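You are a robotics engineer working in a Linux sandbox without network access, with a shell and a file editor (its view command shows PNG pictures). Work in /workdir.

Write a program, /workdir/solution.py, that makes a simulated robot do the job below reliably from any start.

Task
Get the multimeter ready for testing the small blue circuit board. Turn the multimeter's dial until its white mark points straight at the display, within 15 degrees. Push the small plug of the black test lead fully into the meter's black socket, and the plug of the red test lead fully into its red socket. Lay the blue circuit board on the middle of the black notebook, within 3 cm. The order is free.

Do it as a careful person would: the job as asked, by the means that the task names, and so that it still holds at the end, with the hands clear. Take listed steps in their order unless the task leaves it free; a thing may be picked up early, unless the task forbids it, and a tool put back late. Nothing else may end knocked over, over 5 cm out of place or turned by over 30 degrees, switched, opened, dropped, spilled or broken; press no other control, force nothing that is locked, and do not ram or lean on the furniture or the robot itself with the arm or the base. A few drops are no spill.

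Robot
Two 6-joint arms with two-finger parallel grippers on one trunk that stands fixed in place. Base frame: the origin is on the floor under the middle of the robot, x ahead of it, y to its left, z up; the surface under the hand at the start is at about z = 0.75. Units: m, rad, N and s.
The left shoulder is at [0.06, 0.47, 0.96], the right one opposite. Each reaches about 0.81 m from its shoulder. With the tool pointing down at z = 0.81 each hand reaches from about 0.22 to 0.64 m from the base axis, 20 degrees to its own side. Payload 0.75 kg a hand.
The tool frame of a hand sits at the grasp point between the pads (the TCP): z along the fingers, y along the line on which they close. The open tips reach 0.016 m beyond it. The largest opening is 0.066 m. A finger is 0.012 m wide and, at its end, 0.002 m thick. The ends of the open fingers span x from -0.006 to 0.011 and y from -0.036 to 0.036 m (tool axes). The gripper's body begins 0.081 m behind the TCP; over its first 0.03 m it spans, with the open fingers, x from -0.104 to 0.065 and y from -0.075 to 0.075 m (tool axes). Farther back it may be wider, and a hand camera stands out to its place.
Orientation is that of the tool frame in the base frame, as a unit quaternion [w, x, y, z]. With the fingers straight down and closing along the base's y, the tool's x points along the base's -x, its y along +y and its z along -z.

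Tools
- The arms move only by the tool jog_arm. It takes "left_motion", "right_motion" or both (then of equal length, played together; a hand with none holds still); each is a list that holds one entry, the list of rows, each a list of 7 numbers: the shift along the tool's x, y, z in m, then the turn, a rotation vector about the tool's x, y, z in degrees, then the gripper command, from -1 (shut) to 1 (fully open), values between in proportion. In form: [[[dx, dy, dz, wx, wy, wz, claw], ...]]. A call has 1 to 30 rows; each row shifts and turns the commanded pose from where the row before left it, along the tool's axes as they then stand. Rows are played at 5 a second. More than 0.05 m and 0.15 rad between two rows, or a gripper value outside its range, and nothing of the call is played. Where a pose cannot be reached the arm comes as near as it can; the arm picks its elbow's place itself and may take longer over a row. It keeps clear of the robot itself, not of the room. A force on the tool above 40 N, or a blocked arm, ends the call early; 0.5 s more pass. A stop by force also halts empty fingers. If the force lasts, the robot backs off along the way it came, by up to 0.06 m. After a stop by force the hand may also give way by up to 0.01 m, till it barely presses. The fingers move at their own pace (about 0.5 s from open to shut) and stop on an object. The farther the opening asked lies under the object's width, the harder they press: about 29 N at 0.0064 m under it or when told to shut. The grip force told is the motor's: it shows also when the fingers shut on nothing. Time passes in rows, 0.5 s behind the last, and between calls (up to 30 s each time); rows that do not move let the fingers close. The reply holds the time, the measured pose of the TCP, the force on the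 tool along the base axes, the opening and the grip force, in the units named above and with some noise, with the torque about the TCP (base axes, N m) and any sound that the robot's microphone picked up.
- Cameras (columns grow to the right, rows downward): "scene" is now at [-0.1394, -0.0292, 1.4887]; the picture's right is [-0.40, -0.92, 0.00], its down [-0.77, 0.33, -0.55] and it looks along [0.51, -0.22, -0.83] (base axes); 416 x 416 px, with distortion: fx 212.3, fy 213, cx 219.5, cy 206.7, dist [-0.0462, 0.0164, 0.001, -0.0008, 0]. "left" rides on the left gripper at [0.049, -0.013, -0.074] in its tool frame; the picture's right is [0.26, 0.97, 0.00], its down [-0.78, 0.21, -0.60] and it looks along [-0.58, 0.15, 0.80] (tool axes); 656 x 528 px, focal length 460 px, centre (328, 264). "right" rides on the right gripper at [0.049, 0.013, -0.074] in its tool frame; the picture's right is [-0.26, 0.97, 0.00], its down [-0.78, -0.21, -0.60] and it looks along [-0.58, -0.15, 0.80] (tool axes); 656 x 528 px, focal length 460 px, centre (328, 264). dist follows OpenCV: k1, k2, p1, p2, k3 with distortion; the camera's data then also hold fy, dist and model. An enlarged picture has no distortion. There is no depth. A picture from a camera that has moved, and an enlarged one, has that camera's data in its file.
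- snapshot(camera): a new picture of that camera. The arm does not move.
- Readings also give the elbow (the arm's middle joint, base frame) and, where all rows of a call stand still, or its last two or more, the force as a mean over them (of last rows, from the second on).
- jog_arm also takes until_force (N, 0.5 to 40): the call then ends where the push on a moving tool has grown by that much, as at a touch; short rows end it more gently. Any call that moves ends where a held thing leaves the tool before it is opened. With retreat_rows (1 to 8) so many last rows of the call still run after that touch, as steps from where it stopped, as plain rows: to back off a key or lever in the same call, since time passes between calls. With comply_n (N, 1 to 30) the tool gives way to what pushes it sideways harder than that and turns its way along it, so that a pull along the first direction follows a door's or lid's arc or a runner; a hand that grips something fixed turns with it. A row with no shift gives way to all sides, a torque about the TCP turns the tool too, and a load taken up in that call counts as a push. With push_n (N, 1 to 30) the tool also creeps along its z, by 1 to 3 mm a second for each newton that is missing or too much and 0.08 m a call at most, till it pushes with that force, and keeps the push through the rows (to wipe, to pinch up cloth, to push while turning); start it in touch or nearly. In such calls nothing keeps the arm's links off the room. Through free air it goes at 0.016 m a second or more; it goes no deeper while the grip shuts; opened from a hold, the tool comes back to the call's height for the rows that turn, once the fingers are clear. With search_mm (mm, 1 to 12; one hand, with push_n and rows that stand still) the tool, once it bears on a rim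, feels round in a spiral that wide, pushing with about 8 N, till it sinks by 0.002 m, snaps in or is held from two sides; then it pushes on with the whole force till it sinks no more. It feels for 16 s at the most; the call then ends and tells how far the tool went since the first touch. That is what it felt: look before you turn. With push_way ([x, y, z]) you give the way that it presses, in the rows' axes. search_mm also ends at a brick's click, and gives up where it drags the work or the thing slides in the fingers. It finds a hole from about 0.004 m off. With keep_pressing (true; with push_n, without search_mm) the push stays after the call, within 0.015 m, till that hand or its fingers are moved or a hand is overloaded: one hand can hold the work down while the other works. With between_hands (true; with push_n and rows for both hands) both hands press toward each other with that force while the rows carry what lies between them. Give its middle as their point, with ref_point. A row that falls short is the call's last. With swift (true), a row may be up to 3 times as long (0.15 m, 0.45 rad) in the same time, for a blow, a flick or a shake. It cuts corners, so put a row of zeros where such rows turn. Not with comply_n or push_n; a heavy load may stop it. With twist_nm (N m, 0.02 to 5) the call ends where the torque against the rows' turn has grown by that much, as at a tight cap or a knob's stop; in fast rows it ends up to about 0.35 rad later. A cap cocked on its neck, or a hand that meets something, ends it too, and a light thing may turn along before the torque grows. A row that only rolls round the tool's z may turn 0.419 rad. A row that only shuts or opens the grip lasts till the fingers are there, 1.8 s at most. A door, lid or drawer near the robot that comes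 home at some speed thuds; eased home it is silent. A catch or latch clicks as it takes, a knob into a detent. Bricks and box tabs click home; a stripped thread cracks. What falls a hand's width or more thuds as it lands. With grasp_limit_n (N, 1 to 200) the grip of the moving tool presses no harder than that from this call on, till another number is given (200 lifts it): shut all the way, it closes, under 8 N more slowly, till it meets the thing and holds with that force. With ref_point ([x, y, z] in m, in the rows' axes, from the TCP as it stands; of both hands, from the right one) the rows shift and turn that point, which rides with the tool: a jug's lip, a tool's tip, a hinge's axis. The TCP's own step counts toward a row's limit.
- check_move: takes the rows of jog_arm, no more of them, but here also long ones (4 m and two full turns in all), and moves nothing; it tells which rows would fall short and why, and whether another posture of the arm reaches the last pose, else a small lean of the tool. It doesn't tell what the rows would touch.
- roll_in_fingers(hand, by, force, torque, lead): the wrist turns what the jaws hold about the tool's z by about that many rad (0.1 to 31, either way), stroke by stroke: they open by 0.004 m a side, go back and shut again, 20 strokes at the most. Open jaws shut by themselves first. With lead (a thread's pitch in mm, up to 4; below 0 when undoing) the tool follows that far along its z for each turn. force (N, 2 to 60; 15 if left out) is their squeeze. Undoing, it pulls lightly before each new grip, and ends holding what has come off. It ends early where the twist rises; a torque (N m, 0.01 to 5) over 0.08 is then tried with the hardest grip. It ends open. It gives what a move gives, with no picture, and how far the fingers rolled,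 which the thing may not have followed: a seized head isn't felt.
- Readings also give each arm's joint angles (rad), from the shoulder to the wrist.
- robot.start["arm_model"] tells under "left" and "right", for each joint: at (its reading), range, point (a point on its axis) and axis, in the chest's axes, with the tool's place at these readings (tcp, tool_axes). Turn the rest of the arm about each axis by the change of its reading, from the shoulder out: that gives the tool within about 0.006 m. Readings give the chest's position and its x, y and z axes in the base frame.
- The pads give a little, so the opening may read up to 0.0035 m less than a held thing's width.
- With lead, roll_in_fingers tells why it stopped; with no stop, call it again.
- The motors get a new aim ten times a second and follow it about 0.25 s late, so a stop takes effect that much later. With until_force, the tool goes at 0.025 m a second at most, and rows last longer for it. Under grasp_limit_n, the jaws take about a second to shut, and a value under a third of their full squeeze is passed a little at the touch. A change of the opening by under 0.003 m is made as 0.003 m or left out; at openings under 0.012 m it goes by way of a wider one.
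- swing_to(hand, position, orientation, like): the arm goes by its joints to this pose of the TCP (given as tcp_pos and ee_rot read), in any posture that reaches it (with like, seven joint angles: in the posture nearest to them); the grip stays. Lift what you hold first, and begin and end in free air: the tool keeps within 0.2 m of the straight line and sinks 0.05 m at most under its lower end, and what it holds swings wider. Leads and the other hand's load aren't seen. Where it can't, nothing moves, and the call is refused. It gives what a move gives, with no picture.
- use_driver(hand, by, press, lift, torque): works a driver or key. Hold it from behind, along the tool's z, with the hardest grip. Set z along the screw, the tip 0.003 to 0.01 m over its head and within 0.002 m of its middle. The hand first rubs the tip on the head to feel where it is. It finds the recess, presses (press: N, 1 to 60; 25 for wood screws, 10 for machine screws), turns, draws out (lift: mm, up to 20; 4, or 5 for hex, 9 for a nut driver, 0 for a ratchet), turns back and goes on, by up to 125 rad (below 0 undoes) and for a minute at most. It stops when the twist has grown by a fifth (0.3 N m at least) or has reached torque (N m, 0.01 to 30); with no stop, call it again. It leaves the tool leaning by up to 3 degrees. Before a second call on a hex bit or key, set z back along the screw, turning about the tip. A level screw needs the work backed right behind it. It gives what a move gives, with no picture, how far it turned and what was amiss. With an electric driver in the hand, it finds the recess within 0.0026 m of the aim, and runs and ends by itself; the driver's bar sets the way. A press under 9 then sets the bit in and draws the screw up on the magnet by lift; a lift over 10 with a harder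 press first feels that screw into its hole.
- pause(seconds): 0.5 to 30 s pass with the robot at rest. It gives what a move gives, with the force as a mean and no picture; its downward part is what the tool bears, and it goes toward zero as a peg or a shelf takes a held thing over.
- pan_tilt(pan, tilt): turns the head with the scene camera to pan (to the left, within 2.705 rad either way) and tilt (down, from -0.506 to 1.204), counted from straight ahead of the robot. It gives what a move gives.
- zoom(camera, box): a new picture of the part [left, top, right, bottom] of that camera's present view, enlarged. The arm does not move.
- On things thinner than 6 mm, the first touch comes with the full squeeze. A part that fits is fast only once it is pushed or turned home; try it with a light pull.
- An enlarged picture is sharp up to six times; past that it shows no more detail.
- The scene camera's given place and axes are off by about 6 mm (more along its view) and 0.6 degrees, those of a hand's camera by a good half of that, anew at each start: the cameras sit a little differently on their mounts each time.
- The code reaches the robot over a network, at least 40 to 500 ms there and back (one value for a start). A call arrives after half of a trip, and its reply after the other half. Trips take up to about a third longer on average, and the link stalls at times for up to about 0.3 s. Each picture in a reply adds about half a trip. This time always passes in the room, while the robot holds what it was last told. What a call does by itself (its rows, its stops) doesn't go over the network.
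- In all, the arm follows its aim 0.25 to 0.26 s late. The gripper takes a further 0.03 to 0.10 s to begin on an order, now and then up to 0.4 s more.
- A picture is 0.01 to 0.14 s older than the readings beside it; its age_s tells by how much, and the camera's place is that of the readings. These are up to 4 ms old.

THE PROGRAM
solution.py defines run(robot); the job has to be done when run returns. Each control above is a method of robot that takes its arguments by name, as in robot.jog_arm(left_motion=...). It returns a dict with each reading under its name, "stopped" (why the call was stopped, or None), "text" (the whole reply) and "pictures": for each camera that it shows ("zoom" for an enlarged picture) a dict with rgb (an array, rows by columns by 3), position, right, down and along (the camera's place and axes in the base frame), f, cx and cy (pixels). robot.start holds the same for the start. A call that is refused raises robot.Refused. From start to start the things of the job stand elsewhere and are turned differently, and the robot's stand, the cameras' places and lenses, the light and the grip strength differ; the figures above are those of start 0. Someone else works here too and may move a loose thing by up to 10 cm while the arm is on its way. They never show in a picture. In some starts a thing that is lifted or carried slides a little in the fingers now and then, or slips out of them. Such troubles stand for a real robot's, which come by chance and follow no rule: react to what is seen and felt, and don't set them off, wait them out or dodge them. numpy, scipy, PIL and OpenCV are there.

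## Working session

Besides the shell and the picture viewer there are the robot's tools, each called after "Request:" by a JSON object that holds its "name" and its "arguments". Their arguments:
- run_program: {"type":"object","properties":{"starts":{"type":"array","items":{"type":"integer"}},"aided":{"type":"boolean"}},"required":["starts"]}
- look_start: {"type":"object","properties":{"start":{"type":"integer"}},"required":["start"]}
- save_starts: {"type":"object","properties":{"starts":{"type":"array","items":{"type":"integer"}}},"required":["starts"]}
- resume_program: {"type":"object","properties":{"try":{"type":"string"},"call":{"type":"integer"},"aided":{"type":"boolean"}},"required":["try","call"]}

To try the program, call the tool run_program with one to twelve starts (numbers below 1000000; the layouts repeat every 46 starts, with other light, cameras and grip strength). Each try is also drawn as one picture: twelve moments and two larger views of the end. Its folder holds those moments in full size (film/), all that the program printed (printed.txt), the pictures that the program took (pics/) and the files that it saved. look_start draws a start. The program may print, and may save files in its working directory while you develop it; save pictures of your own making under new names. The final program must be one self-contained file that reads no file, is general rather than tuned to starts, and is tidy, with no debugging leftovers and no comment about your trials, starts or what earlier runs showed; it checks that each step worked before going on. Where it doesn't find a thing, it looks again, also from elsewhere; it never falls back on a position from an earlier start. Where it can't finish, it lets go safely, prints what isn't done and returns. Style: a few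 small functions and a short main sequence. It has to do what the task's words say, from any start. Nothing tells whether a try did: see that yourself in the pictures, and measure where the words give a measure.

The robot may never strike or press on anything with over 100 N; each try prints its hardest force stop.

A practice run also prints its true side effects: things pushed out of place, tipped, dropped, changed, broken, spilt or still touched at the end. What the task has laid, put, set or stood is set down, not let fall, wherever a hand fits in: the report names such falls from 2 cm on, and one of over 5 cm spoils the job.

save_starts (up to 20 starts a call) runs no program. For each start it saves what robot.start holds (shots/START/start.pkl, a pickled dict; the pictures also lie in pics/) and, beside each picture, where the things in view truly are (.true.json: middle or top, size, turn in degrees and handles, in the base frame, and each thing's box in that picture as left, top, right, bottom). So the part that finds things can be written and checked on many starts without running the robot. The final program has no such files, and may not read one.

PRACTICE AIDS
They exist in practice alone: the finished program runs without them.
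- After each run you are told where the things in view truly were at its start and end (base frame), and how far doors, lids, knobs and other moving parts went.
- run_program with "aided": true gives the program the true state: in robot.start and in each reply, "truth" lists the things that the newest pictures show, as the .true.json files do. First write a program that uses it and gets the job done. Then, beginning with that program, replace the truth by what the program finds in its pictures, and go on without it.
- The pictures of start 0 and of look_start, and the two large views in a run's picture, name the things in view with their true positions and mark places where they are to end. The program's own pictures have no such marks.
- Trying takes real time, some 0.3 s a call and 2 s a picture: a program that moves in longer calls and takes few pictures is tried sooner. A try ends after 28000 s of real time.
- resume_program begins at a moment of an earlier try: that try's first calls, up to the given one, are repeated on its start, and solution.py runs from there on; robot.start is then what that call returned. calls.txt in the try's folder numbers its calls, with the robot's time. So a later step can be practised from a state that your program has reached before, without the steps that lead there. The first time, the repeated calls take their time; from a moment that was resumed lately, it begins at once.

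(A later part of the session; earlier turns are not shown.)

```bash
cd /workdir && sed -n 420,900p solution.py
```

```text
BOARD = [cuboid(42, 32, 2)]
NOTEBOOK = [cuboid(155, 210, 13)]
COVER = DESK + 13 * MM  # the top of the notebook


def shade_of(rgb, colour):
    """1 where a picture has the colour, 0 where it has not."""
    red, green, blue = np.moveaxis(cv2.GaussianBlur(rgb, (0, 0), 0.6) + 12, -1, 0)
    redness = np.clip(((red - green) / (red + green) - 0.13) / 0.2, 0, 1)
    blueness = np.clip(((blue - red) / (blue + red) - 0.02) / 0.12, 0, 1) * np.clip((blue - green) / 15, 0, 1)
    greenness = np.clip(((green - red) / (green + red) - 0.17) / 0.15, 0, 1)
    brightness = red / np.percentile(red, 85)
    return {"red": redness, "blue": blueness,
            "black": np.clip((0.62 - brightness) / 0.3, 0, 1) * (1 - redness) * (1 - greenness),
            "dark": np.clip((0.85 - brightness) / 0.3, 0, 1) * (1 - redness) * (1 - blueness)}[colour]


def spot_body(view, colour, guess, parts, turns, reach, pitch, hiders=(), apart=1):
    """Score and pose of the best likeness of a body's silhouette within reach of a guess. `apart` weighs
    against its colour going on beyond its outline."""
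    plane = frame(guess[:3, 3])
    shadows = [[view.on_plane(view.project(apply(guess @ turned, part)), plane)[:, :2] for part in parts]
               for turned in turns]
    side = int(max(abs(shadow).max() for shadow in sum(shadows, [])) / pitch) + 6
    image, seen = view.plan(plane, reach + np.full(2, side * pitch), pitch, hiders)
    shade = np.where(seen, shade_of(image, colour), 0.4).astype(np.float32)
    found = []
    for turned, shadow in zip(turns, shadows):
        mask = np.zeros((2 * side + 1,) * 2, np.uint8)
        for points in shadow:
            cv2.fillConvexPoly(mask, cv2.convexHull(np.int32((points * [1, -1] / pitch + side) * 16)), 1, shift=4)
        rim = cv2.dilate(mask, cv2.getStructuringElement(cv2.MORPH_ELLIPSE, (11, 11))) - mask
        scores = cv2.matchTemplate(shade, np.float32(mask / mask.sum() - apart * rim / rim.sum()), cv2.TM_CCORR)
        _, score, _, pixel = cv2.minMaxLoc(scores)
        found.append((score, frame(plan_point(scores, pixel, pitch)) @ guess @ turned))
    return max(found, key=lambda entry: entry[0])


def yawed(step, last=360):
    return [turn("z", yaw) for yaw in range(0, last, step)]


def plug_likenesses(view, colour, hiders=()):
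    """What looks like a plug in a wide view of the desk, as scores and poses."""
    plane = frame([0.34, 0, DESK + 8 * MM])
    image, seen = view.plan(plane, (0.2, 0.4), MM, hiders)
    shade = shade_of(image, colour) * seen
    blobs = cv2.GaussianBlur(shade, (0, 0), 3.5) - cv2.GaussianBlur(shade, (0, 0), 14)
    rows, columns = np.nonzero((blobs == cv2.dilate(blobs, np.ones((15, 15)))) & (blobs > 0.25))
    places = apply(plane, plan_point(image, np.column_stack([columns, rows]), MM)) - 8 * MM * UP
    return [spot_body(view, colour, frame(place), PLUG, yawed(20), 12 * MM, 0.7 * MM, hiders) for place in places]


# ---- Seeing a plug from near by ----


def roll_of(plug):
    return np.degrees(np.arctan2(plug[2, 1], plug[2, 2]))


def lies(plug):
    return abs(roll_of(plug)) > 47


def edge_field(view, point):
    """Strength and doubled direction of a picture's edges, faint ones too, and the pixels a mm at a point."""
    scale = MM * view.f / norm(point - view.pose[:3, 3])
    smooth = cv2.GaussianBlur(np.sqrt(view.rgb + 4), (0, 0), max(0.1 * scale, 0.8))
    down, right = np.gradient(smooth * scale, axis=(0, 1))
    field = np.sum((right + 1j * down) ** 2, -1)
    field /= cv2.GaussianBlur(abs(field), (0, 0), 0.3 * scale) + 1.0
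    return np.float32(np.dstack([field.real, field.imag])), scale


def plug_edges(view, plug, parts, hiders=()):
    """Points and doubled normals of the plug's outline, and of its cap's rims as far as they face the camera."""
    camera = apply(inverse(plug), view.pose[:3, 3])
    count = int(np.clip(90 * camera[2] / norm(camera), 4, 40))
    layers = [outline(view, plug, *layer) for layer in [(parts, hiders), (CAP[:1], (), count), (CAP, (), count)]]
    points, normals = (np.vstack(each) for each in zip(*layers))
    return points, np.column_stack([normals[:, 0] ** 2 - normals[:, 1] ** 2, 2 * normals[:, 0] * normals[:, 1]])


def fit_plug(view, guess, parts, hiders, spread):
    """The mean edge strength and the pose, within about `spread` of a guess, at which the plug's
    outlines lie best along edges, whatever is behind it."""
    neck, random = guess @ frame(NECK), np.random.default_rng(0)
    field, scale = edge_field(view, neck[:3, 3])
    mean, cover, plug = np.zeros(6), np.diag(np.square(spread)), guess
    for blur in np.geomspace(0.18, 0.05, 13):
        points, doubled = plug_edges(view, plug, parts, hiders)
        if len(points) < 30:
            return 0.0, guess
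        steps = random.multivariate_normal(mean, cover, 2500)
        moved = (points - NECK) @ Rotation.from_rotvec(-steps[:, 3:]).as_matrix() + steps[:, None, :3]
        pixels = np.float32(view.project(apply(neck, moved)))
        found = cv2.remap(cv2.GaussianBlur(field, (0, 0), blur * scale), pixels, None, cv2.INTER_LINEAR)
        scores = np.mean(np.sum(found * doubled, -1), 1)
        best = steps[np.argsort(0.004 * norm(steps / spread) ** 2 - scores)[:30]]
        mean, cover = best.mean(0), 2.8 * np.cov(best.T)
        plug = nudged(neck, mean) @ frame(-NECK)
    return scores.max(), plug


def stances(place):
    """The poses in which a plug may rest on a level place, in groups: upright, leaning, lying, overturned."""
    def resting(yaw, pitch, roll):
        pose = turn("z", yaw) @ turn("y", pitch) @ turn("x", roll)
        return frame(place - apply(pose, NECK) * [1, 1, 0] - apply(pose, PLUG[0])[:, 2].min() * UP) @ pose

    groups = ([(0, 0)], [(26, 0), (0, -35), (0, 35)],
              product([0], (-90, -65, 65, 90)), product([0], (-150, -120, 120, 150)))
    return [[resting(yaw, *lean) for lean, yaw in product(leans, range(0, 360, 10))] for leans in groups]


def search_plug(view, colour, guesses, reach, hiders):
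    """The best score and pose of a plug that differs from one of the guesses by a shift within reach."""
    field, scale = edge_field(view, guesses[0][:3, 3])
    shade = np.float32(shade_of(view.rgb, colour))
    near = cv2.dilate(shade, np.ones((int(2 * scale) | 1,) * 2))
    hidden = covered(view, hiders, np.dstack(np.indices(near.shape)[::-1]), scale / 2)
    field = cv2.GaussianBlur(field * (near * ~hidden)[..., None], (0, 0), 0.4 * scale)
    shade[hidden] = 0.9

    def sample(image, pose, points, shifts=np.zeros((1, 2))):
        pixels = np.float32(view.project(apply(pose, points)) + shifts[:, None])
        return cv2.remap(image, pixels, None, cv2.INTER_LINEAR)

    shifts, found = grid(*[(-reach, reach, int(reach / (0.3 * MM)))] * 2) * scale / MM, []
    for guess in guesses:
        points, doubled = plug_edges(view, guess, PLUG)
        if len(points) < 30:
            continue
        scores = np.mean(np.sum(sample(field, guess, points[::2], shifts) * doubled[::2], -1), 1)
        scores *= 1 + sample(shade, guess, CORE, shifts).mean(1)
        neck = apply(guess, NECK)
        way = view.on_plane(view.project(neck) + shifts[np.argmax(scores)], frame(neck))
        found.append((scores.max(), frame(way) @ guess))
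    found = sorted(found, key=lambda entry: -entry[0])[:4]
    fits = [fit_plug(view, pose, PLUG + [PIN] * int(lies(pose)), hiders, [MM, MM, MM, 0.12, 0.12, 0.08])
            for _, pose in found]
    fits = [(score * (1 + 3 * sample(shade, pose, CORE).mean()) / 4, pose) for score, pose in fits]
    return max(fits, key=lambda fit: fit[0], default=(0.0, guesses[0]))


# ---- Moving an arm ----

JOINTS = [0, 1, 3, 4, 5, 6]  # the readings that belong to the six joints
OPENING = 66 * MM
REACH = 0.59  # from the shoulder to the wrist
TIP = np.array([2.8, 0.0, 16.0]) * MM  # the middle of the shut fingertips, in the tool's frame
WRIST = np.array([0.0, 0.0, -0.2])
WIGGLE = np.array([0, 0, 0, 0, 0, 0.025])
# For each joint: how far its command leads it at rest, how much farther when it moves, and N m per rad.
SAG = np.array([0, -11, 2, 0, -4, -5]) * 0.001
FRICTION = np.array([2, 19.5, 4.5, 0, 0, 0]) * 0.001
STIFFNESS = np.array([43, 265, 227, 10, 37, 10.4])
HAND = np.vstack([grid((-0.104, 0.065, 9), (-0.075, 0.075, 8), (-0.081, -0.16, 3)),  # the gripper's body
                  grid((0.03, 0.07, 3), (-0.03, 0.03, 3), (-0.058, 0, 1))])  # its camera


def gap(points, blocks):
    """How near points come to any of the blocks (pose, half sizes); below zero inside one."""
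    beyond = np.array([abs(apply(inverse(block), points)) - half for block, half in blocks])
    return np.min(norm(np.maximum(beyond, 0)) + np.minimum(beyond.max(-1), 0))


class Arm:
    """One arm. `aim` holds its commanded joint angles, `q` the measured ones; with `offsets`
    added these give `pose`, where the tool truly is."""

    def __init__(self, robot, name):
        self.robot, self.name = robot, name
        model = robot.start["arm_model"][name]
        chest = frame(robot.start["chest position"], np.transpose(robot.start["chest axes"]))
        self.zero = np.array(model["at"])[JOINTS]
        self.limits = np.array(model["range"])[JOINTS]
        self.points = apply(chest, np.array(model["point"])[JOINTS])
        axes = np.array(model["axis"])[JOINTS] @ chest[:3, :3].T
        self.axes = axes / norm(axes)[:, None]
        self.tool = chest @ frame(model["tcp"], Rotation.from_matrix(np.transpose(model["tool_axes"])).as_matrix())
        self.shoulder, self.sense = self.points[1], np.sign(self.axes[0, 2])
        self.offsets, self.mount, self.calibrated = np.zeros(6), np.zeros(3), False
        self.sag = SAG.copy()
        self.claw, self.gripped_at, self.snapped = 1.0, None, False
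        self.read(robot.start)
        self.aim = self.q
        self.lens = View(robot.start["pictures"][name])
        self.lens.pose = inverse(self.forward(self.q)[0]) @ self.lens.pose

    def read(self, reply):
        """Takes this arm's readings from a reply."""
        w, x, y, z = reply[self.name + "_ee_rot"]
        self.q = np.array(reply[self.name + "_joint angles"])[JOINTS]
        self.refine(frame(reply[self.name + "_tcp_pos"], Rotation.from_quat([x, y, z, w]).as_matrix()))
        self.width = reply[self.name + "_width"]
        self.reply = self.hear(reply)

    def hear(self, reply):
        """Notes whether a plug was last heard to snap in or to pop out, and passes the reply on."""
        for sound in re.findall(r"\b(snap|pop)\b", reply.get("text", "")):
            self.snapped = sound == "snap"
        return reply

    def refine(self, told):
        """Brings the measured joint angles into line with a reading of the tool's pose."""
        pose, jacobian = self.forward(self.q)
        weights = np.array([4, 4, 4, 0.7, 0.7, 0.7]) * 3
        system = np.vstack([jacobian * weights[:, None], np.eye(6)])
        self.q = self.q + np.linalg.lstsq(system, np.r_[step_to(pose, told) * weights, np.zeros(6)], rcond=None)[0]

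    def forward(self, q):
        """The tool's pose at these joint angles, and the Jacobian in the tool's axes."""
        pose, axes, points = np.eye(4), [], []
        for axis, point, angle in zip(self.axes, self.points, q - self.zero):
            axes.append(pose[:3, :3] @ axis)
            points.append(apply(pose, point))
            rotation = cv2.Rodrigues(axis * angle)[0]
            pose = pose @ frame(point - rotation @ point, rotation)
        pose = pose @ self.tool
        shifts = np.cross(axes, pose[:3, 3] - points)
        return pose, np.hstack([shifts @ pose[:3, :3], np.array(axes) @ pose[:3, :3]]).T

    def pose_at(self, q):
        return self.forward(q + self.offsets)[0]

    @property
    def pose(self):
        return self.pose_at(self.q)

    @property
    def fingers(self):
        return [apply(self.pose, part) for part in finger_parts(self.width)]

    def bearing(self, point):
        out = point - self.shoulder
        return np.degrees(np.arctan2(out[1], out[0]))

    def slack(self, pose):
        """How much farther out the wrist could be."""
        return REACH - norm(apply(pose, WRIST) - self.shoulder)

    def strain(self, pose):
        """A cost for working with a stretched arm."""
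        return max(1 - self.slack(pose) / 0.08, 0) ** 2

    def joints_for(self, goal, near=None, margin=0.02):
        """Elbow-up joint readings for a pose, or None where it is out of reach."""
        if self.slack(goal) < -6 * MM:
            return None
        bearing = self.bearing(apply(goal, WRIST))
        q = np.radians([bearing * self.sense, 30, 70, 0, 75, wrap(bearing + 180 - heading(goal)) * self.sense])
        q = q if near is None else near + self.offsets
        for _ in range(30):
            pose, jacobian = self.forward(q)
            miss = step_to(pose, goal)
            if norm(miss) < 1e-5:
                q = q - self.offsets
                inside = (q > self.limits[:, 0] + margin) & (q < self.limits[:, 1] - margin)
                return q if inside.all() and q[4] > 0.12 + 4 * margin else None
            q = q + np.clip(np.linalg.solve(jacobian, miss), -0.3, 0.3)
        return None

    def reaches(self, pose, blocks, room=0.012):
        clear = self.slack(pose) > 0 and self.clearance(pose, blocks) > room
        return clear and self.joints_for(pose, margin=0.05) is not None

    def clearance(self, pose, blocks):
        """How near the hand's body and the forearm come to a block."""
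        spread = grid((-0.04, 0.04, 2), (-0.04, 0.04, 2), (-0.04, 0, 1))
        forearm = np.linspace(apply(pose, WRIST), self.shoulder + 0.15 * UP, 12)[:, None] + spread
        return gap(np.vstack([apply(pose, HAND), *forearm]), blocks)

    def play(self, aims):
        """Sends joint angles as rows of steps, and tells whether all were played."""
        rows = []
        for aim in aims:
            step = step_to(self.forward(self.aim)[0], self.forward(aim)[0])
            for part in np.linspace(self.aim, aim, int(max(norm(step[:3]) / 0.04, norm(step[3:]) / 0.135)) + 2)[1:]:
                step = step_to(self.forward(self.aim)[0], self.forward(part)[0])
                rows.append([*step[:3].tolist(), *np.degrees(step[3:]).tolist(), float(self.claw)])
                self.aim = part
        for first in range(0, len(rows), 30):
            self.read(self.robot.jog_arm(**{self.name + "_motion": [rows[first:first + 30]]}))
            if self.reply["stopped"]:
                self.aim = self.q
                return False
        return True

    def move(self, aims):
        """A stop is trouble, except near the end with a stretched arm, whose friction reads as a force."""
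        if not self.play(aims):
            short = norm(self.pose[:3, 3] - self.pose_at(aims[-1])[:3, 3])
            if "force" not in self.reply["stopped"] or self.slack(self.pose) > 0.07 or short > 0.03:
                raise Trouble(f"the {self.name} arm was stopped: {self.reply['stopped']}")

    def solve(self, goal, near=None):
        """Joint readings for a pose that has to be within reach."""
        q = self.joints_for(goal, near)
        if q is None:
            raise Trouble(f"a place is out of the {self.name} arm's reach")
        return q

    def between(self, start, end):
        """Joint angles from one set to another, with the tool on a straight line where it can be."""
        places = np.linspace(self.pose_at(start)[:3, 3], self.pose_at(end)[:3, 3], 11)
        path = np.linspace(start, end, 11)
        straight = [self.joints_for(frame(place, self.pose_at(q)[:3, :3]), q) for q, place in zip(path, places)]
        return list(path if any(q is None for q in straight) else straight)[1:]

    def lifted(self, q, height):
        """Joint angles with the tool raised to a height: straight up, or else by the shoulder alone."""
        pose = self.pose_at(q)
        rise = max(height - pose[2, 3], 0)
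        straight = self.joints_for(raised(pose, rise), q)
        return q - np.eye(6)[1] * rise / norm((pose[:3, 3] - self.shoulder)[:2]) if straight is None else straight

    def follow(self, path, pace=1.0):
        """Runs along a path through free air and comes to rest."""
        path = np.vstack([self.aim, path + self.sag])
        poses = [self.forward(q)[0] for q in path]
        steps = np.array([step_to(a, b) for a, b in zip(poses, poses[1:])])
        lengths = np.max([norm(steps[:, :3]) / 0.035, norm(steps[:, 3:]) / 0.13,
                          abs(np.diff(path, axis=0)[:, :3]).max(1) / 0.07], 0)
        stations = np.r_[0, np.cumsum(lengths)] / pace
        rows = np.linspace(0, stations[-1], int(stations[-1]) + 2)[1:]
        self.move([*np.column_stack([np.interp(rows, stations, angles) for angles in path.T]), *[path[-1]] * 3])
        if np.any(abs(self.aim - self.q - SAG) > FRICTION + 0.03):
            with suppress(self.robot.Refused):
                self.swing(path[-1] - self.sag + SAG)
        self.sag[3:] = (self.aim - self.q)[3:]

    def swing(self, aim):
        """Commands joint angles outright, for where the sum of the steps has strayed from `aim`."""
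        pose = self.forward(aim)[0]
        orientation = np.roll(Rotation.from_matrix(pose[:3, :3]).as_quat(), 1)
        self.read(self.robot.swing_to(hand=self.name, position=pose[:3, 3].tolist(), orientation=orientation.tolist(),
                                      like=np.insert(aim, 2, 0).tolist()))
        self.aim, self.sag = self.q if self.reply["stopped"] else aim, SAG.copy()

    def travel(self, goal, blocks, pace=1.0):
        """Goes to a pose by the lowest way that keeps the hand and what it holds off the blocks."""
        end, below = self.solve(goal), np.vstack([finger_edges(self.width), TIP + [0, 0, 0.01]])
        for height in DESK + np.array([0.06, 0.09, 0.13, 0.2]):
            up, above = self.lifted(self.q, height), self.lifted(end, height)
            across = self.between(up, above)
            poses = [self.pose_at(q) for q in across[:-1]]
            if min(min(self.clearance(pose, blocks), gap(apply(pose, below), blocks)) for pose in poses) > 12 * MM:
                break
        self.follow(self.between(self.q, up) + across + self.between(above, end), pace)

    def rise(self, height):
        """Goes slowly up, by at least this much."""
        self.follow(self.between(self.q, self.lifted(self.q, self.pose[2, 3] + height + 8 * MM)), 0.4)

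    def turn_joints(self, change):
        """A short exact move, in which each sticky joint's command leads it by its friction. The last
        rows roll the tool to and fro, as the motors take no notice of a very small step."""
        before, jacobian = self.q, self.forward(self.q)[1]
        lead = self.aim - self.q
        edge = self.sag + FRICTION * np.sign(change)
        start = self.q + np.where((abs(lead - edge) > FRICTION / 3) & (change != 0), edge, lead)
        aims = np.linspace(start, start + change, int(norm(jacobian[:3] @ change) / 0.008) + 2)
        self.move([*aims, aims[-1] + WIGGLE, aims[-1]])
        moved = (self.q - before) * np.sign(change) > 0.002
        self.sag += 0.5 * moved * np.clip(self.aim - self.q - edge, -0.005, 0.005)
        self.sag[3:] = (self.aim - self.q)[3:]

    def glide(self, goal):
        self.turn_joints(self.solve(goal, self.q) - self.q)

    def nudge(self, point, target):
        """Brings a point of the tool to a target near by, with the shoulder and the smooth wrist joints."""
        now = apply(self.pose, point)
        joints = np.eye(6)[[1, 3, 4] if abs(target[2] - now[2]) > 0.7 * MM else [3, 4]]
        rates = np.array([apply(self.pose_at(self.q + 0.001 * joint), point) - now for joint in joints]) / 0.001
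        self.turn_joints(np.linalg.lstsq(rates.T, target - now, rcond=None)[0] @ joints)

    def settle(self, goal, tolerance=MM, point=TIP):
        """Goes to a pose near by, and corrects till a point of the tool is where it should be."""
        if norm(step_to(self.pose, goal) / [0.008, 0.008, 0.008, 0.04, 0.04, 0.04]) > 1:
            self.glide(goal)
        if norm(apply(self.pose, point) - apply(goal, point)) > 0.014:
            raise Trouble(f"something is in the {self.name} hand's way")
        for _ in range(4):
            if norm((apply(self.pose, point) - apply(goal, point)) * [1, 1, 0.5]) < tolerance:
                break
            self.nudge(point, apply(goal, point))

    def press(self, point, force, aims):
        """Plays joint angles with so much added that a point of the tool pushes with a force."""
        pose, jacobian = self.forward(self.q)
        force = force @ pose[:3, :3]
        return self.play(aims + np.r_[force, np.cross(point, force)] @ jacobian / STIFFNESS)

    def grip(self, width):
        self.claw = np.clip(2 * width / OPENING - 1, -1, 1)
        self.gripped_at, self.snapped = self.pose, False
        self.play([self.aim] * 3)

    def expect(self, thinnest, thickest, thing):
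        """Makes sure that the shut fingers hold something of a thing's width."""
        if not thinnest < self.width < thickest:
            self.play([self.aim] * 5)
        if not thinnest < self.width < thickest:
            raise Trouble(f"{thing} is not in the fingers")

    def release(self, width):
        """Opens to a width, draws the fingers up and clear, and opens them fully."""
        self.grip(width)
        with suppress(Trouble):
            self.glide(backed(self.pose, 0.014))
        self.rise(0.016)
        self.grip(OPENING)

    def look(self, point=None, zoom=1.0):
        """A picture from the hand's camera, whole or enlarged round a point."""
        if point is None:
            picture = self.hear(self.robot.snapshot(camera=self.name))["pictures"][self.name]
        else:
            half = self.lens.size / zoom / 2
            middle = self.lens.project(apply(inverse(self.pose), point) - self.mount)
            middle = np.clip(middle, half, self.lens.size - half)
            corners = np.int32([*(middle - half), *(middle + half)]).tolist()
            picture = self.hear(self.robot.zoom(camera=self.name, box=corners))["pictures"]["zoom"]
        view = View(picture)
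        self.refine(view.pose @ inverse(self.lens.pose))
        view.pose = self.pose @ frame(self.mount) @ self.lens.pose
        return view

    def viewpoints(self, target, blocks, distance, slant=28):
        """Reachable poses that show a target between the open fingertips, the steepest first."""
        ray = turn("y", -slant)[:3, 2] - [0, 9 * self.lens.pose[1, 3], 0]
        fingers, found = np.vstack(finger_parts(OPENING)), []
        for lean, spin in product((-20, -5, 10, 25), (0, 55, -55, 110, -110)):
            axes = frame(target) @ downward(self.bearing(target), lean) @ turn("z", spin)
            for stretch in (1, 1.3, 1.6):
                pose = axes @ frame(-self.lens.pose[:3, 3] - ray * distance * stretch)
                if gap(apply(pose, fingers), blocks) > 0.03 and self.reaches(pose, blocks, 0.03):
                    found.append((axes[2, :3] @ ray + 0.001 * abs(spin) + (self.strain(pose) + stretch - 1) / 5, pose))
                    break
        return [pose for flatness, pose in sorted(found, key=lambda entry: entry[0]) if flatness < -0.4]

    def fit_mount(self, views):
        """Finds the camera's shift on its mount from the open fingertips in several pictures."""
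        bright = np.log(np.max([view.rgb.mean(-1) for view in views], 0) + 25)
        tips = [np.vstack([part[:4], (part[:4] + part[4:]) / 2]) for part in finger_parts(OPENING)]
        roots = [np.vstack([0.55 * part[:4] + 0.45 * part[4:], part[4:]]) for part in finger_parts(OPENING)]
        fits = [fit_outline(self.lens, -bright, frame(start), tips, [0.01] * 3 + [0.001] * 3,
                            np.array([6, 4, 2, 1, 1]) * MM, roots)
                for start in np.array([[0, 0, 0], [0, -4, 0], [0, 4, 0], [-4, 0, 0], [4, 0, 0]]) * MM]
        self.mount = -max(fits, key=lambda fit: fit[1])[0][:3, 3]

    def fit_offsets(self, sights, meter):
        """Fits the joints' offsets so that all sights (q, meter from the camera's mount) show one
        level meter near the given one. Gives that meter."""
        def misses(x):
            pose = meter @ level([*x[6:8], 0], np.degrees(x[8]))
            steps = [step_to(pose, self.forward(q + x[:6])[0] @ frame(self.mount) @ seen) for q, seen in sights]
            prior = x / [0.03, 0.01, 0.015, 0.05, 0.05, 0.05, 0.008, 0.008, 1]
            return np.r_[np.ravel(np.divide(steps, [0.7 * MM] * 3 + [0.006] * 3)), prior]

        fit = least_squares(misses, np.r_[self.offsets, np.zeros(3)], loss="soft_l1", f_scale=2, x_scale=0.01)
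        self.offsets = fit.x[:6]
        return meter @ level([*fit.x[6:8], 0], np.degrees(fit.x[8])), abs(fit.fun).max()


# ---- The desk and the two arms ----


def overhead(robot):
    """The desk from the head's camera, stitched into one view from straight above."""
    robot.pan_tilt(pan=0.0, tilt=0.98)
    whole = View(robot.snapshot(camera="scene")["pictures"]["scene"])
    plane, half = frame([0.5, 0, DESK]), (0.4, 0.6)
    mosaic = whole.plan(plane, half, MM)[0]
    for x, y, angle in [(0.58, -0.05, 0.27), (0.33, 0.14, 0.21), (0.33, -0.14, 0.21)]:
        middle = whole.project([x, y, DESK])
        corners = np.int32([*(middle - angle * whole.f), *(middle + angle * whole.f)]).tolist()
        image, seen = View(robot.zoom(camera="scene", box=corners)["pictures"]["zoom"]).plan(plane, half, MM)
        mosaic[seen] = image[seen]
```

```bash
cd /workdir && sed -n 900,1340p solution.py
```

```text
        mosaic[seen] = image[seen]
    x, y, z = apply(inverse(plane), whole.pose[:3, 3]) / MM
    return View(dict(rgb=mosaic, position=whole.pose[:3, 3], right=[1, 0, 0], down=[0, -1, 0], along=[0, 0, -1],
                     f=z, cx=half[0] / MM + x, cy=half[1] / MM - y))


def tall_things(view):
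    """Blocks round the dark things on the desk that are too wide to be the notebook."""
    plane, pitch = frame([0.57, 0, DESK]), 5 * MM
    image, _ = view.plan(plane, (0.32, 0.58), pitch)
    disc = cv2.getStructuringElement(cv2.MORPH_ELLIPSE, (37, 37))
    dark = cv2.morphologyEx(np.uint8(shade_of(image, "black") > 0.5), cv2.MORPH_OPEN, disc)
    blocks = []
    for left, top, width, height, _ in cv2.connectedComponentsWithStats(dark)[2][1:]:
        middle = apply(plane, plan_point(image, (left + width / 2, top + height / 2), pitch))
        blocks.append((frame(middle), np.array([width * pitch / 2, height * pitch / 2, 0.4])))
    return blocks


class Bench:
    """The two arms and what is known of the desk: `seated` holds the places of the plugs that are in, in the
    meter's frame, `haunts` where each plug has been, and `tries` how often the present step has been tried."""

    def __init__(self, robot):
        self.robot = robot
        self.arms = [Arm(robot, "left"), Arm(robot, "right")]
        self.pattern = Face()
        self.desk, self.meter, self.tall, self.seated, self.tries = None, None, [], {}, 0
        self.in_doubt, self.dial_set = True, False
        self.haunts = {colour: [] for colour in SOCKETS}

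    @property
    def blocks(self):
        """What to keep clear of: desk, plate, meter, its dial, the plugs in it, and tall things."""
        blocks = [(frame([0, 0, DESK - 1]), np.array([2, 2, 1.01])),
                  (frame([PLATE_EDGE - 0.5, 0, DESK]), np.array([0.5, 0.7, PLATE_TOP - DESK]))]
        if self.meter is not None:
            blocks += [(self.meter @ frame([0, 4 * MM, -0.05]), np.array([0.034, 0.063, 0.05])),
                       (self.meter, np.array([0.004, 0.016, 0.012]))]
            blocks += [(self.meter @ place @ frame([7 * MM, 0, 0]), np.array([12, 5, 15]) * MM)
                       for place in self.seated.values()]
        return blocks + self.tall

    def other(self, arm):
        return self.arms[arm is self.arms[0]]

    def ground(self, point):
        """The point of the desk, or of the multimeter's face, under a point."""
        on_meter = gap(np.r_[point[:2], DESK], self.blocks[2:3]) < 0
        return np.r_[point[:2], FACE_Z if on_meter else DESK]

    def park(self, arm):
        """Takes an arm up and aside, out of the other's way and of the head's view."""
        side = np.sign(arm.shoulder[1])
        home = frame([0.25, 0.32 * side, 1.0]) @ downward(-45 * side)
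        if norm(arm.pose[:3, 3] - home[:3, 3]) > 0.03:
            arm.travel(home, self.blocks)

    def let_go(self):
        """Sets down what a hand holds where it was taken, and lifts the hands clear."""
        for arm in self.arms:
            with suppress(Trouble):
                laden = arm.claw == -1 and arm.width > 3 * MM and not arm.snapped
                if laden and norm(arm.pose[:3, 3] - arm.gripped_at[:3, 3]) > 8 * MM:
                    arm.travel(raised(arm.gripped_at, 0.015), self.blocks, 0.7)
                    arm.glide(arm.gripped_at)
            with suppress(Trouble):
                if arm.claw < 1:
                    arm.release(arm.width + 0.01)
            for _ in range(8 * (arm.slack(arm.pose) < 0.03)):
                with suppress(Trouble):
                    self.park(arm)
        self.in_doubt = True

    def survey(self):
        """Takes both arms out of the way and looks at the desk from above."""
        for arm in self.arms:
            self.park(arm)
        self.desk = overhead(self.robot)
        self.tall = tall_things(self.desk)
        return self.desk

    def views(self):
        """Pictures of the desk with what hides it: from the head, then from the hands along the near edge."""
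        yield self.survey(), ()
        for y in (0.04, 0.13, 0.22, 0.31, -0.04, -0.13, -0.22, -0.31):
            with suppress(Trouble):
                arm = self.face(np.array([0.23, y, DESK]), 0.24, 18)
                yield arm.look(), arm.fingers

    def find_meter(self):
        """Looks for the multimeter anew, from one place after another."""
        for view, _ in self.views():
            score, meter = spot_meter(view, frame([0.4, 0, FACE_Z]), 0.26, range(0, 360, 5))
            if score > 0.32:
                self.meter, self.in_doubt = meter, False
                return
        raise Trouble("the multimeter was not found")

    def sight(self, view):
        """The meter's pose in a hand's view, or None."""
        pose, agree = self.pattern.track(view, self.meter)
        if agree < 15:
            likeness = spot_meter(view, self.meter, 0.04, range(-12, 13, 4), (-0.014, 0, 0.014))[1]
            pose, agree = max((pose, agree), self.pattern.track(view, likeness), key=lambda found: found[1])
        return pose if agree >= 11 else None

    def take(self, arm):
        """Clears the desk for one arm; at its first use, measures its errors on the multimeter."""
        self.park(self.other(arm))
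        if arm.calibrated or self.in_doubt:
            return
        arm.grip(OPENING)
        arm.offsets, arm.mount = np.zeros(6), np.zeros(3)
        poses = arm.viewpoints(self.meter[:3, 3], self.blocks, 0.18)
        joints, unlike = np.array([arm.joints_for(pose) for pose in poses]), np.full(len(poses), np.inf)
        anchor, sights, views = level([*self.meter[:2, 3], FACE_Z], heading(self.meter)), [], []
        while len(sights) < 4:
            if len(views) >= min(len(poses), len(sights) + 3):
                raise Trouble("the multimeter is not where it was seen")
            arm.travel(poses[np.argmax(unlike)], self.blocks)
            unlike = np.minimum(unlike, norm((joints - joints[np.argmax(unlike)]) * [1, 1, 1, 1, 1, 0.5]))
            views.append(arm.look())
            seen = self.sight(views[-1])
            if seen is not None:
                sights.append((arm.q, inverse(arm.pose) @ seen))
                self.meter = arm.fit_offsets(sights, anchor)[0]
        arm.fit_mount(views)
        self.meter, worst = arm.fit_offsets(sights, anchor)
        if worst > 10:
            raise Trouble("the sights of the multimeter do not agree")
        arm.calibrated = True

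    def face(self, point, distance, slant=28, arms=None, choice=0):
        """Brings the nearer hand's camera over a point, on each try from elsewhere, and gives that arm."""
        for arm in arms or sorted(self.arms, key=lambda arm: norm(arm.shoulder - point)):
            if arm.viewpoints(point, self.blocks, distance, slant):
                self.take(arm)
                for pose in (arm.viewpoints(point, self.blocks, distance, slant)[:5] * 9)[self.tries + choice:]:
                    arm.travel(pose, self.blocks)
                    return arm
        raise Trouble("a place is out of both cameras' reach")

    def see_meter(self, arm, point=None, zoom=1.0):
        """Measures the multimeter anew from where the hand is, and gives the picture."""
        view = arm.look(point, zoom)
        seen = self.sight(view)
        if seen is None:
            raise Trouble("the multimeter is not where it was seen")
        self.meter = seen
        return view

    def glimpse_meter(self, arm):
        """Corrects the multimeter's pose by what shows of it past the fingers, if enough does."""
        view = arm.look()
        pose, agree = self.pattern.track(view, self.meter, STEADY)
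        if agree >= 5:
            self.meter = pose

    def in_sight(self, arm, pose):
        """How many patches of the multimeter the hand's camera would see past shut fingers."""
        pixels = arm.lens.project(apply(inverse(pose) @ self.meter, self.pattern.points))
        aside, down = (pixels - arm.lens.project(TIP)).T
        return np.sum((down < 0.35 * abs(aside) - 25) & (pixels > 12).all(1) & (pixels[:, 0] < arm.lens.size[0] - 12))

    def free_places(self, room, spacing):
        """Points of the desk before the robot, so far apart, with so much bare desk round them."""
        plane = frame([0.35, 0, DESK])
        image, seen = self.desk.plan(plane, (0.15, 0.3), 2 * MM)
        colour = np.log(image + 20) - np.median(np.log(image + 20), (0, 1))
        bare = seen & (colour.mean(-1) > -0.5) & (np.ptp(colour, axis=-1) < 0.25)
        rooms = cv2.distanceTransform(np.uint8(bare), cv2.DIST_L2, 3) * 2 * MM
        step = round(spacing / (2 * MM))
        places = [apply(plane, plan_point(image, (column, row), 2 * MM))
                  for column, row in product(range(35, 126, step), range(20, 281, step)) if rooms[row, column] > room]
        return [place for place in places if gap(place, self.blocks[1:]) > 0.04]


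# ---- Turning the dial ----


def dial_grips(bench, arm, mark):
    """Costs and poses that hold the dial's bar and can roll it to the display."""
    roll = np.radians(wrap(mark - 90)) * arm.sense
    bar = bench.meter @ level([0, 0, 5 * MM], mark)
    for lean, flip in product(range(0, 30, 4), (0, 180)):
        outward = arm.bearing(bar[:3, 3])
        pose = frame(bar[:3, 3]) @ downward(outward, lean) @ turn("z", outward - heading(bar) + flip)
        pose = pose @ frame([0, 0, -TIP[2]])
        turned = pose @ turn("z", mark - 90)
        if all(arm.reaches(each, bench.blocks) for each in (raised(pose, 0.025), pose, turned)):
            first, last = arm.joints_for(pose)[5], arm.joints_for(turned)[5]
            if abs(last - first - roll) < 0.1:
                yield lean / 10 + 3 * arm.strain(pose) + abs(first + last) / 20, pose


def turn_dial(bench):
    """True where the dial's mark is seen to point at the display; else turns it there."""
    arm = bench.face(bench.meter[:3, 3], 0.16)
    mark = mark_direction(bench.see_meter(arm), bench.meter)
    if mark is not None:
        bench.dial_set = abs(mark - 90) < 8
    if bench.dial_set:
        return True
    if mark is None:
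        raise Trouble("the dial's mark does not show")
    pose, = cheapest(dial_grips(bench, arm, mark), "the dial is out of reach")
    on_meter = inverse(bench.meter) @ pose
    arm.travel(raised(pose, 0.025), bench.blocks)
    bench.see_meter(arm)
    arm.grip(0.022)
    arm.settle(raised(bench.meter @ on_meter, 4 * MM))
    arm.nudge(TIP, apply(bench.meter @ on_meter, TIP))
    arm.grip(0)
    if arm.width > 3 * MM:
        roll = np.eye(6)[5] * np.radians(wrap(mark - 90)) * arm.sense
        aims = arm.aim + np.outer(np.linspace(-0.15, 1.1, 26).clip(0, 1), roll)
        arm.press(TIP, -15 * UP, aims)
        arm.play(aims[-2:])
    arm.release(0.022)
    return False


# ---- Laying the board ----

LEAD_OPENING = 16 * MM


def find_notebook(bench):
    """The notebook's pose in the last view of the desk."""
    score, notebook = spot_body(bench.desk, "dark", frame([0.55, 0, DESK]), NOTEBOOK, yawed(4, 180), 0.28, 3 * MM)
    if score < 0.6:
        raise Trouble("the notebook was not found")
    return notebook


def find_board(bench):
    """The blue board, on the desk or on the notebook, and the middle of the notebook's cover."""
    desk = frame([0.42, 0, DESK])
    for view, hiders in bench.views():
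        score, board = spot_body(view, "blue", desk, BOARD, yawed(10, 180), (0.3, 0.48), 1.5 * MM, hiders, 2)
        if score > 0.45 - 0.02 * bench.tries:
            notebook = find_notebook(bench)
            if gap(board[:3, 3], [(notebook, NOTEBOOK[0].max(0))]) < 0:
                board[:3, 3] = view.on_plane(view.project(board[:3, 3]), frame(COVER * UP)) + COVER * UP
            return board, np.r_[notebook[:2, 3], COVER]
    raise Trouble("the blue board was not found")


def see_board(arm, guess, reach):
    """The board's pose within reach of a guess, and the hand's picture that shows it."""
    view = arm.look()
    score, board = spot_body(view, "blue", guess, BOARD, yawed(4, 180), reach, 0.7 * MM, arm.fingers, 2)
    if score < 0.28:
        raise Trouble("the blue board is not where it was seen")
    return board, view


def beyond_board(spots):
    """How far points in the board's frame lie outside its edge."""
    return np.max(abs(spots[..., :2]) - BOARD[0].max(0)[:2], -1)


def leads_round(view, board, hiders):
    """The pieces of lead on the board and near it, the inmost first, as points in the board's frame."""
    image, seen = view.plan(raised(board, 2 * MM), (0.05, 0.045), 0.5 * MM, hiders)
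    spots = plan_point(image, np.dstack(np.indices(seen.shape)[::-1]), 0.5 * MM)
    red, green, blue = np.moveaxis(np.log(image + 10) - np.median(np.log(image[seen] + 10), 0), -1, 0)
    black = (green < np.clip(4 * (blue - red) - 0.8, -0.9, -0.25)) & (shade_of(image, "blue") < 0.3)
    mask = np.uint8(seen & (black | (shade_of(image, "red") > 0.5)))
    pieces = cv2.connectedComponents(cv2.erode(mask, np.ones((3, 3))))[1]
    labels = np.unique(pieces[(pieces > 0) & (beyond_board(spots) > 5 * MM)])
    return sorted((spots[pieces == label][::3] for label in labels), key=lambda lead: beyond_board(lead).min())


def course(points):
    """A frame amid some points of a lead, with x along them."""
    along = np.linalg.svd(points - points.mean(0), full_matrices=False)[2][0]
    return level(points.mean(0), np.degrees(np.arctan2(along[1], along[0])))


def pinch(place, yaw, tilt):
    """The tool's pose with the lowest corner of the fingertips at the height of a place."""
    return frame(place + 5 * MM * np.sin(np.radians(abs(tilt))) * UP) @ downward(yaw, tilt) @ frame(-TIP)


def board_grips(bench, arm, board, leads):
    """Costs, poses and openings for taking the board by two edges, and their room from the leads."""
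    for quarter, skew, tilt, along in product(range(4), (0, 18, -18, 33, -33), (15, 0, 28, 38), (0, -0.011, 0.011)):
        side, width = turn("z", 90 * quarter) @ frame([along, 0, 0]) @ turn("z", skew), (0.032, 0.042)[quarter % 2]
        pose, slant = board @ pinch(side[:3, 3], heading(side), tilt), np.radians(abs(skew))
        opening = width / np.cos(slant) + 0.01 * np.tan(slant) + 0.012
        if opening > OPENING or (skew and along) or gap(apply(pose, finger_edges(opening)), bench.blocks[1:]) < 2 * MM:
            continue
        if arm.reaches(pose, bench.blocks) and arm.reaches(raised(pose, 0.03), bench.blocks):
            room = min((gap(lead, [(side, np.array([0, opening / 2, 0]))]) for lead in leads), default=1)
            outward = abs(wrap(heading(board @ side) - arm.bearing(board[:3, 3])))
            cost = 3 * max(1 - room / 0.012, 0) + abs(tilt - 15) / 50 + outward / 400 + 15 * abs(along) + slant
            yield cost + arm.strain(pose), pose, opening, room


def lead_grips(bench, arm, board, lead):
    """Costs and poses for pinching a lead just beside the board."""
    for spot, flip, tilt in product(lead[abs(beyond_board(lead) - 0.016) < 5 * MM][::4], (0, 180), (10, 25)):
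        near = lead[norm(lead - spot) < 7 * MM]
        piece = course(near)
        pose = board @ pinch(piece[:3, 3], heading(piece) + flip, tilt)
        fingers = apply(pose, finger_edges(LEAD_OPENING))
        room = min(gap(fingers, bench.blocks[1:]), gap(fingers, [(board, BOARD[0].max(0) + 6 * MM * UP)]))
        thin = np.all(np.ptp(apply(inverse(piece), near)[:, :2], axis=0) * [-1, 1] < [-8 * MM, 5 * MM])
        if thin and room > 3 * MM and arm.reaches(pose, bench.blocks) and arm.reaches(raised(pose, 0.03), bench.blocks):
            yield beyond_board(spot) / 0.02 + max(1 - room / 0.008, 0) + tilt / 100 + arm.strain(pose), pose


def lead_places(bench, arm, board, lead, pose):
    """Costs and poses for laying the pinched lead down where it runs past the board: the nearer the
    better, as its probe or the multimeter may be drawn along."""
    chord = course(lead[beyond_board(lead) < beyond_board(lead).min() + 0.02])
    sockets = apply(bench.meter, SOCKETS["black"])
    for place in bench.free_places(0.012, 0.008):
        shift = (place - apply(pose, TIP)) * [1, 1, 0]
        aside = apply(inverse(frame(shift) @ board @ chord) @ board, BOARD[0])[:, 1]
        way = np.linspace(0, shift, 5)[:, None] + apply(pose, finger_edges(LEAD_OPENING))
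        if max(aside.min(), -aside.max()) > 0.016 and norm(shift) < 0.1 and gap(way, bench.blocks[1:]) > 3 * MM:
            if arm.reaches(frame(shift) @ pose, bench.blocks):
                pull = norm(place - sockets) - norm(place - shift - sockets)
                yield norm(shift) + 2 * max(pull, 0) * bool(bench.seated), frame(shift) @ pose


def board_places(bench, arm, target, held):
    """Costs and poses for laying the held board down at a target, or a little short of it."""
    for tilt, aside, short in product(range(12, 41, 4), (0, -25, 25), (0, 8 * MM)):
        place = apply(level(target, arm.bearing(target)), [-short, 0, 0])
        pose = pinch(place, arm.bearing(target) + aside, tilt)
        pose = frame((place - apply(pose, held[:3, 3])) * [1, 1, 0]) @ pose
        if arm.reaches(pose, bench.blocks):
            yield tilt / 60 + arm.strain(pose) + 12 * short, pose


def shut_at(arm, pose, opening):
    """Sets the fingertips down at a pose and shuts them."""
    arm.grip(opening)
    arm.settle(raised(pose, 0.01), 1.5 * MM)
    arm.settle(raised(pose, -2 * MM), 2.5 * MM)
    arm.grip(0)


def shift_lead(bench, arm, board, lead):
    """Lifts a lead off the board and lays it aside. Tells whether there was a way to."""
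    for _, pose in sorted(lead_grips(bench, arm, board, lead), key=lambda grip: grip[0]):
        for _, place in sorted(lead_places(bench, arm, board, lead, pose), key=lambda option: option[0]):
            arm.travel(raised(pose, 0.03), bench.blocks)
            shut_at(arm, pose, LEAD_OPENING)
            for goal in (raised(pose, 0.016), raised(place, 0.016), raised(place, 4 * MM)):
                arm.glide(goal)
            arm.release(LEAD_OPENING)
            return True
    return False


def slide_clear(bench, arm, board, leads, target):
    """Draws the gripped board away from a lead that it could scoop up on its way to the target."""
    spots = np.vstack([np.zeros((0, 3)), *leads])
    ahead = spots[(beyond_board(spots) < 8 * MM) & (spots @ apply(inverse(board), target) > 0)]
    if len(ahead):
        way = board[:3, :3] @ ahead.mean(0)
        clear = frame(2 * MM * UP - 0.02 * way / norm(way)) @ arm.pose
        if arm.reaches(clear, bench.blocks):
            arm.glide(clear)


def carry_board(bench, arm, board, leads, pose, opening, target):
    """Grips the board at a pose and sets it down at the target."""
    place, = cheapest(board_places(bench, arm, target, inverse(pose) @ board), "the notebook is out of reach")
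    arm.travel(raised(pose, 0.03), bench.blocks)
    shut_at(arm, frame(see_board(arm, board, 0.008)[0][:3, 3] - board[:3, 3]) @ pose, opening)
    arm.expect(25 * MM, 55 * MM, "the blue board")
    slide_clear(bench, arm, board, leads, target)
    arm.rise(0.02)
    arm.travel(arm.pose_at(arm.lifted(arm.solve(place), place[2, 3] + 0.022)), bench.blocks, 0.6)
    arm.settle(raised(place, -2 * MM), 3 * MM)
    arm.release(opening)


def lay_board(bench, may_wait=False):
    """True where the blue board is seen on the notebook's middle; else lays it there, or first
    takes a lead off it. A board that may wait is left alone while a lead is in the way."""
    guess, middle = find_board(bench)
    if norm((middle - guess[:3, 3])[:2]) < 0.02:
        return True
    arm = min(bench.arms, key=lambda arm: max(norm([middle, guess[:3, 3]] - arm.shoulder)))
    board, view = see_board(bench.face(guess[:3, 3], 0.17, arms=[arm]), guess, 0.025)
    leads = leads_round(view, board, arm.fingers)
    pose, opening, room = cheapest(board_grips(bench, arm, board, leads), "the blue board is out of reach")
    tangled = leads and (room < 5 * MM or beyond_board(leads[0]).min() < -4 * MM)
    if tangled and may_wait:
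        return True
    if not (tangled and bench.tries < 4 and shift_lead(bench, arm, board, leads[0])):
        carry_board(bench, arm, board, leads, pose, opening, middle + (board - guess)[:3, 3])
    return False


# ---- Plugging in the leads ----

AWAY = {"red": 90, "black": -90}  # the heading on the meter that leads away from the other socket
MEETING = DESK + 0.065  # the height at which one hand passes a plug to the other


def as_gripped(plug):
    """The pose in which the plug is held once the fingers have shut: upright, or leaning off the robot's
    plate where that is near; flat on its side if it lay; as it is if the other hand holds it."""
    roll, pivot = roll_of(plug), frame(7 * MM * UP)
    if plug[2, 3] > MEETING - 0.015:
        return plug
    if lies(plug):
        neck = [*apply(plug, NECK)[:2], apply(plug, PLUG[0])[:, 2].min() + 4.5 * MM]
        return level(neck, heading(plug)) @ turn("x", 90 * np.sign(roll)) @ frame(-NECK)
    lean = np.interp(plug[0, 3] - PLATE_EDGE, [0.02, 0.06], [20, 0]) * plug[1, 0]
    return raised(plug @ pivot @ turn("x", lean - roll) @ inverse(pivot), -4 * MM * abs(plug[2, 1]))


def opening_for(plug):
    return 16 * MM if lies(plug) or plug[2, 3] > COVER else 24 * MM


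def body_hold(flip, tilt):
    """The tool's pose in a plug's frame with the fingertips on its body."""
    return frame(6.5 * MM * UP) @ downward(flip, tilt) @ frame(-TIP)


def holds(plug):
    """Costs and tool poses in the plug's frame for taking it across its lead: by its body, or where
    it lies by its sleeve, which leaves the body free for the other hand."""
    for flip, tilt in product((180, 0), (12, 22, 2, -10, 32, -22)):
        if lies(plug):
            yield 0, frame(NECK + [0.014, 0, 0]) @ turn("x", -roll_of(plug)) @ pinch(-4.5 * MM * UP, flip, tilt)
        else:
            yield abs(tilt - 12) / 40 + flip / 900, body_hold(flip, tilt)


def plug_grips(bench, plug):
```

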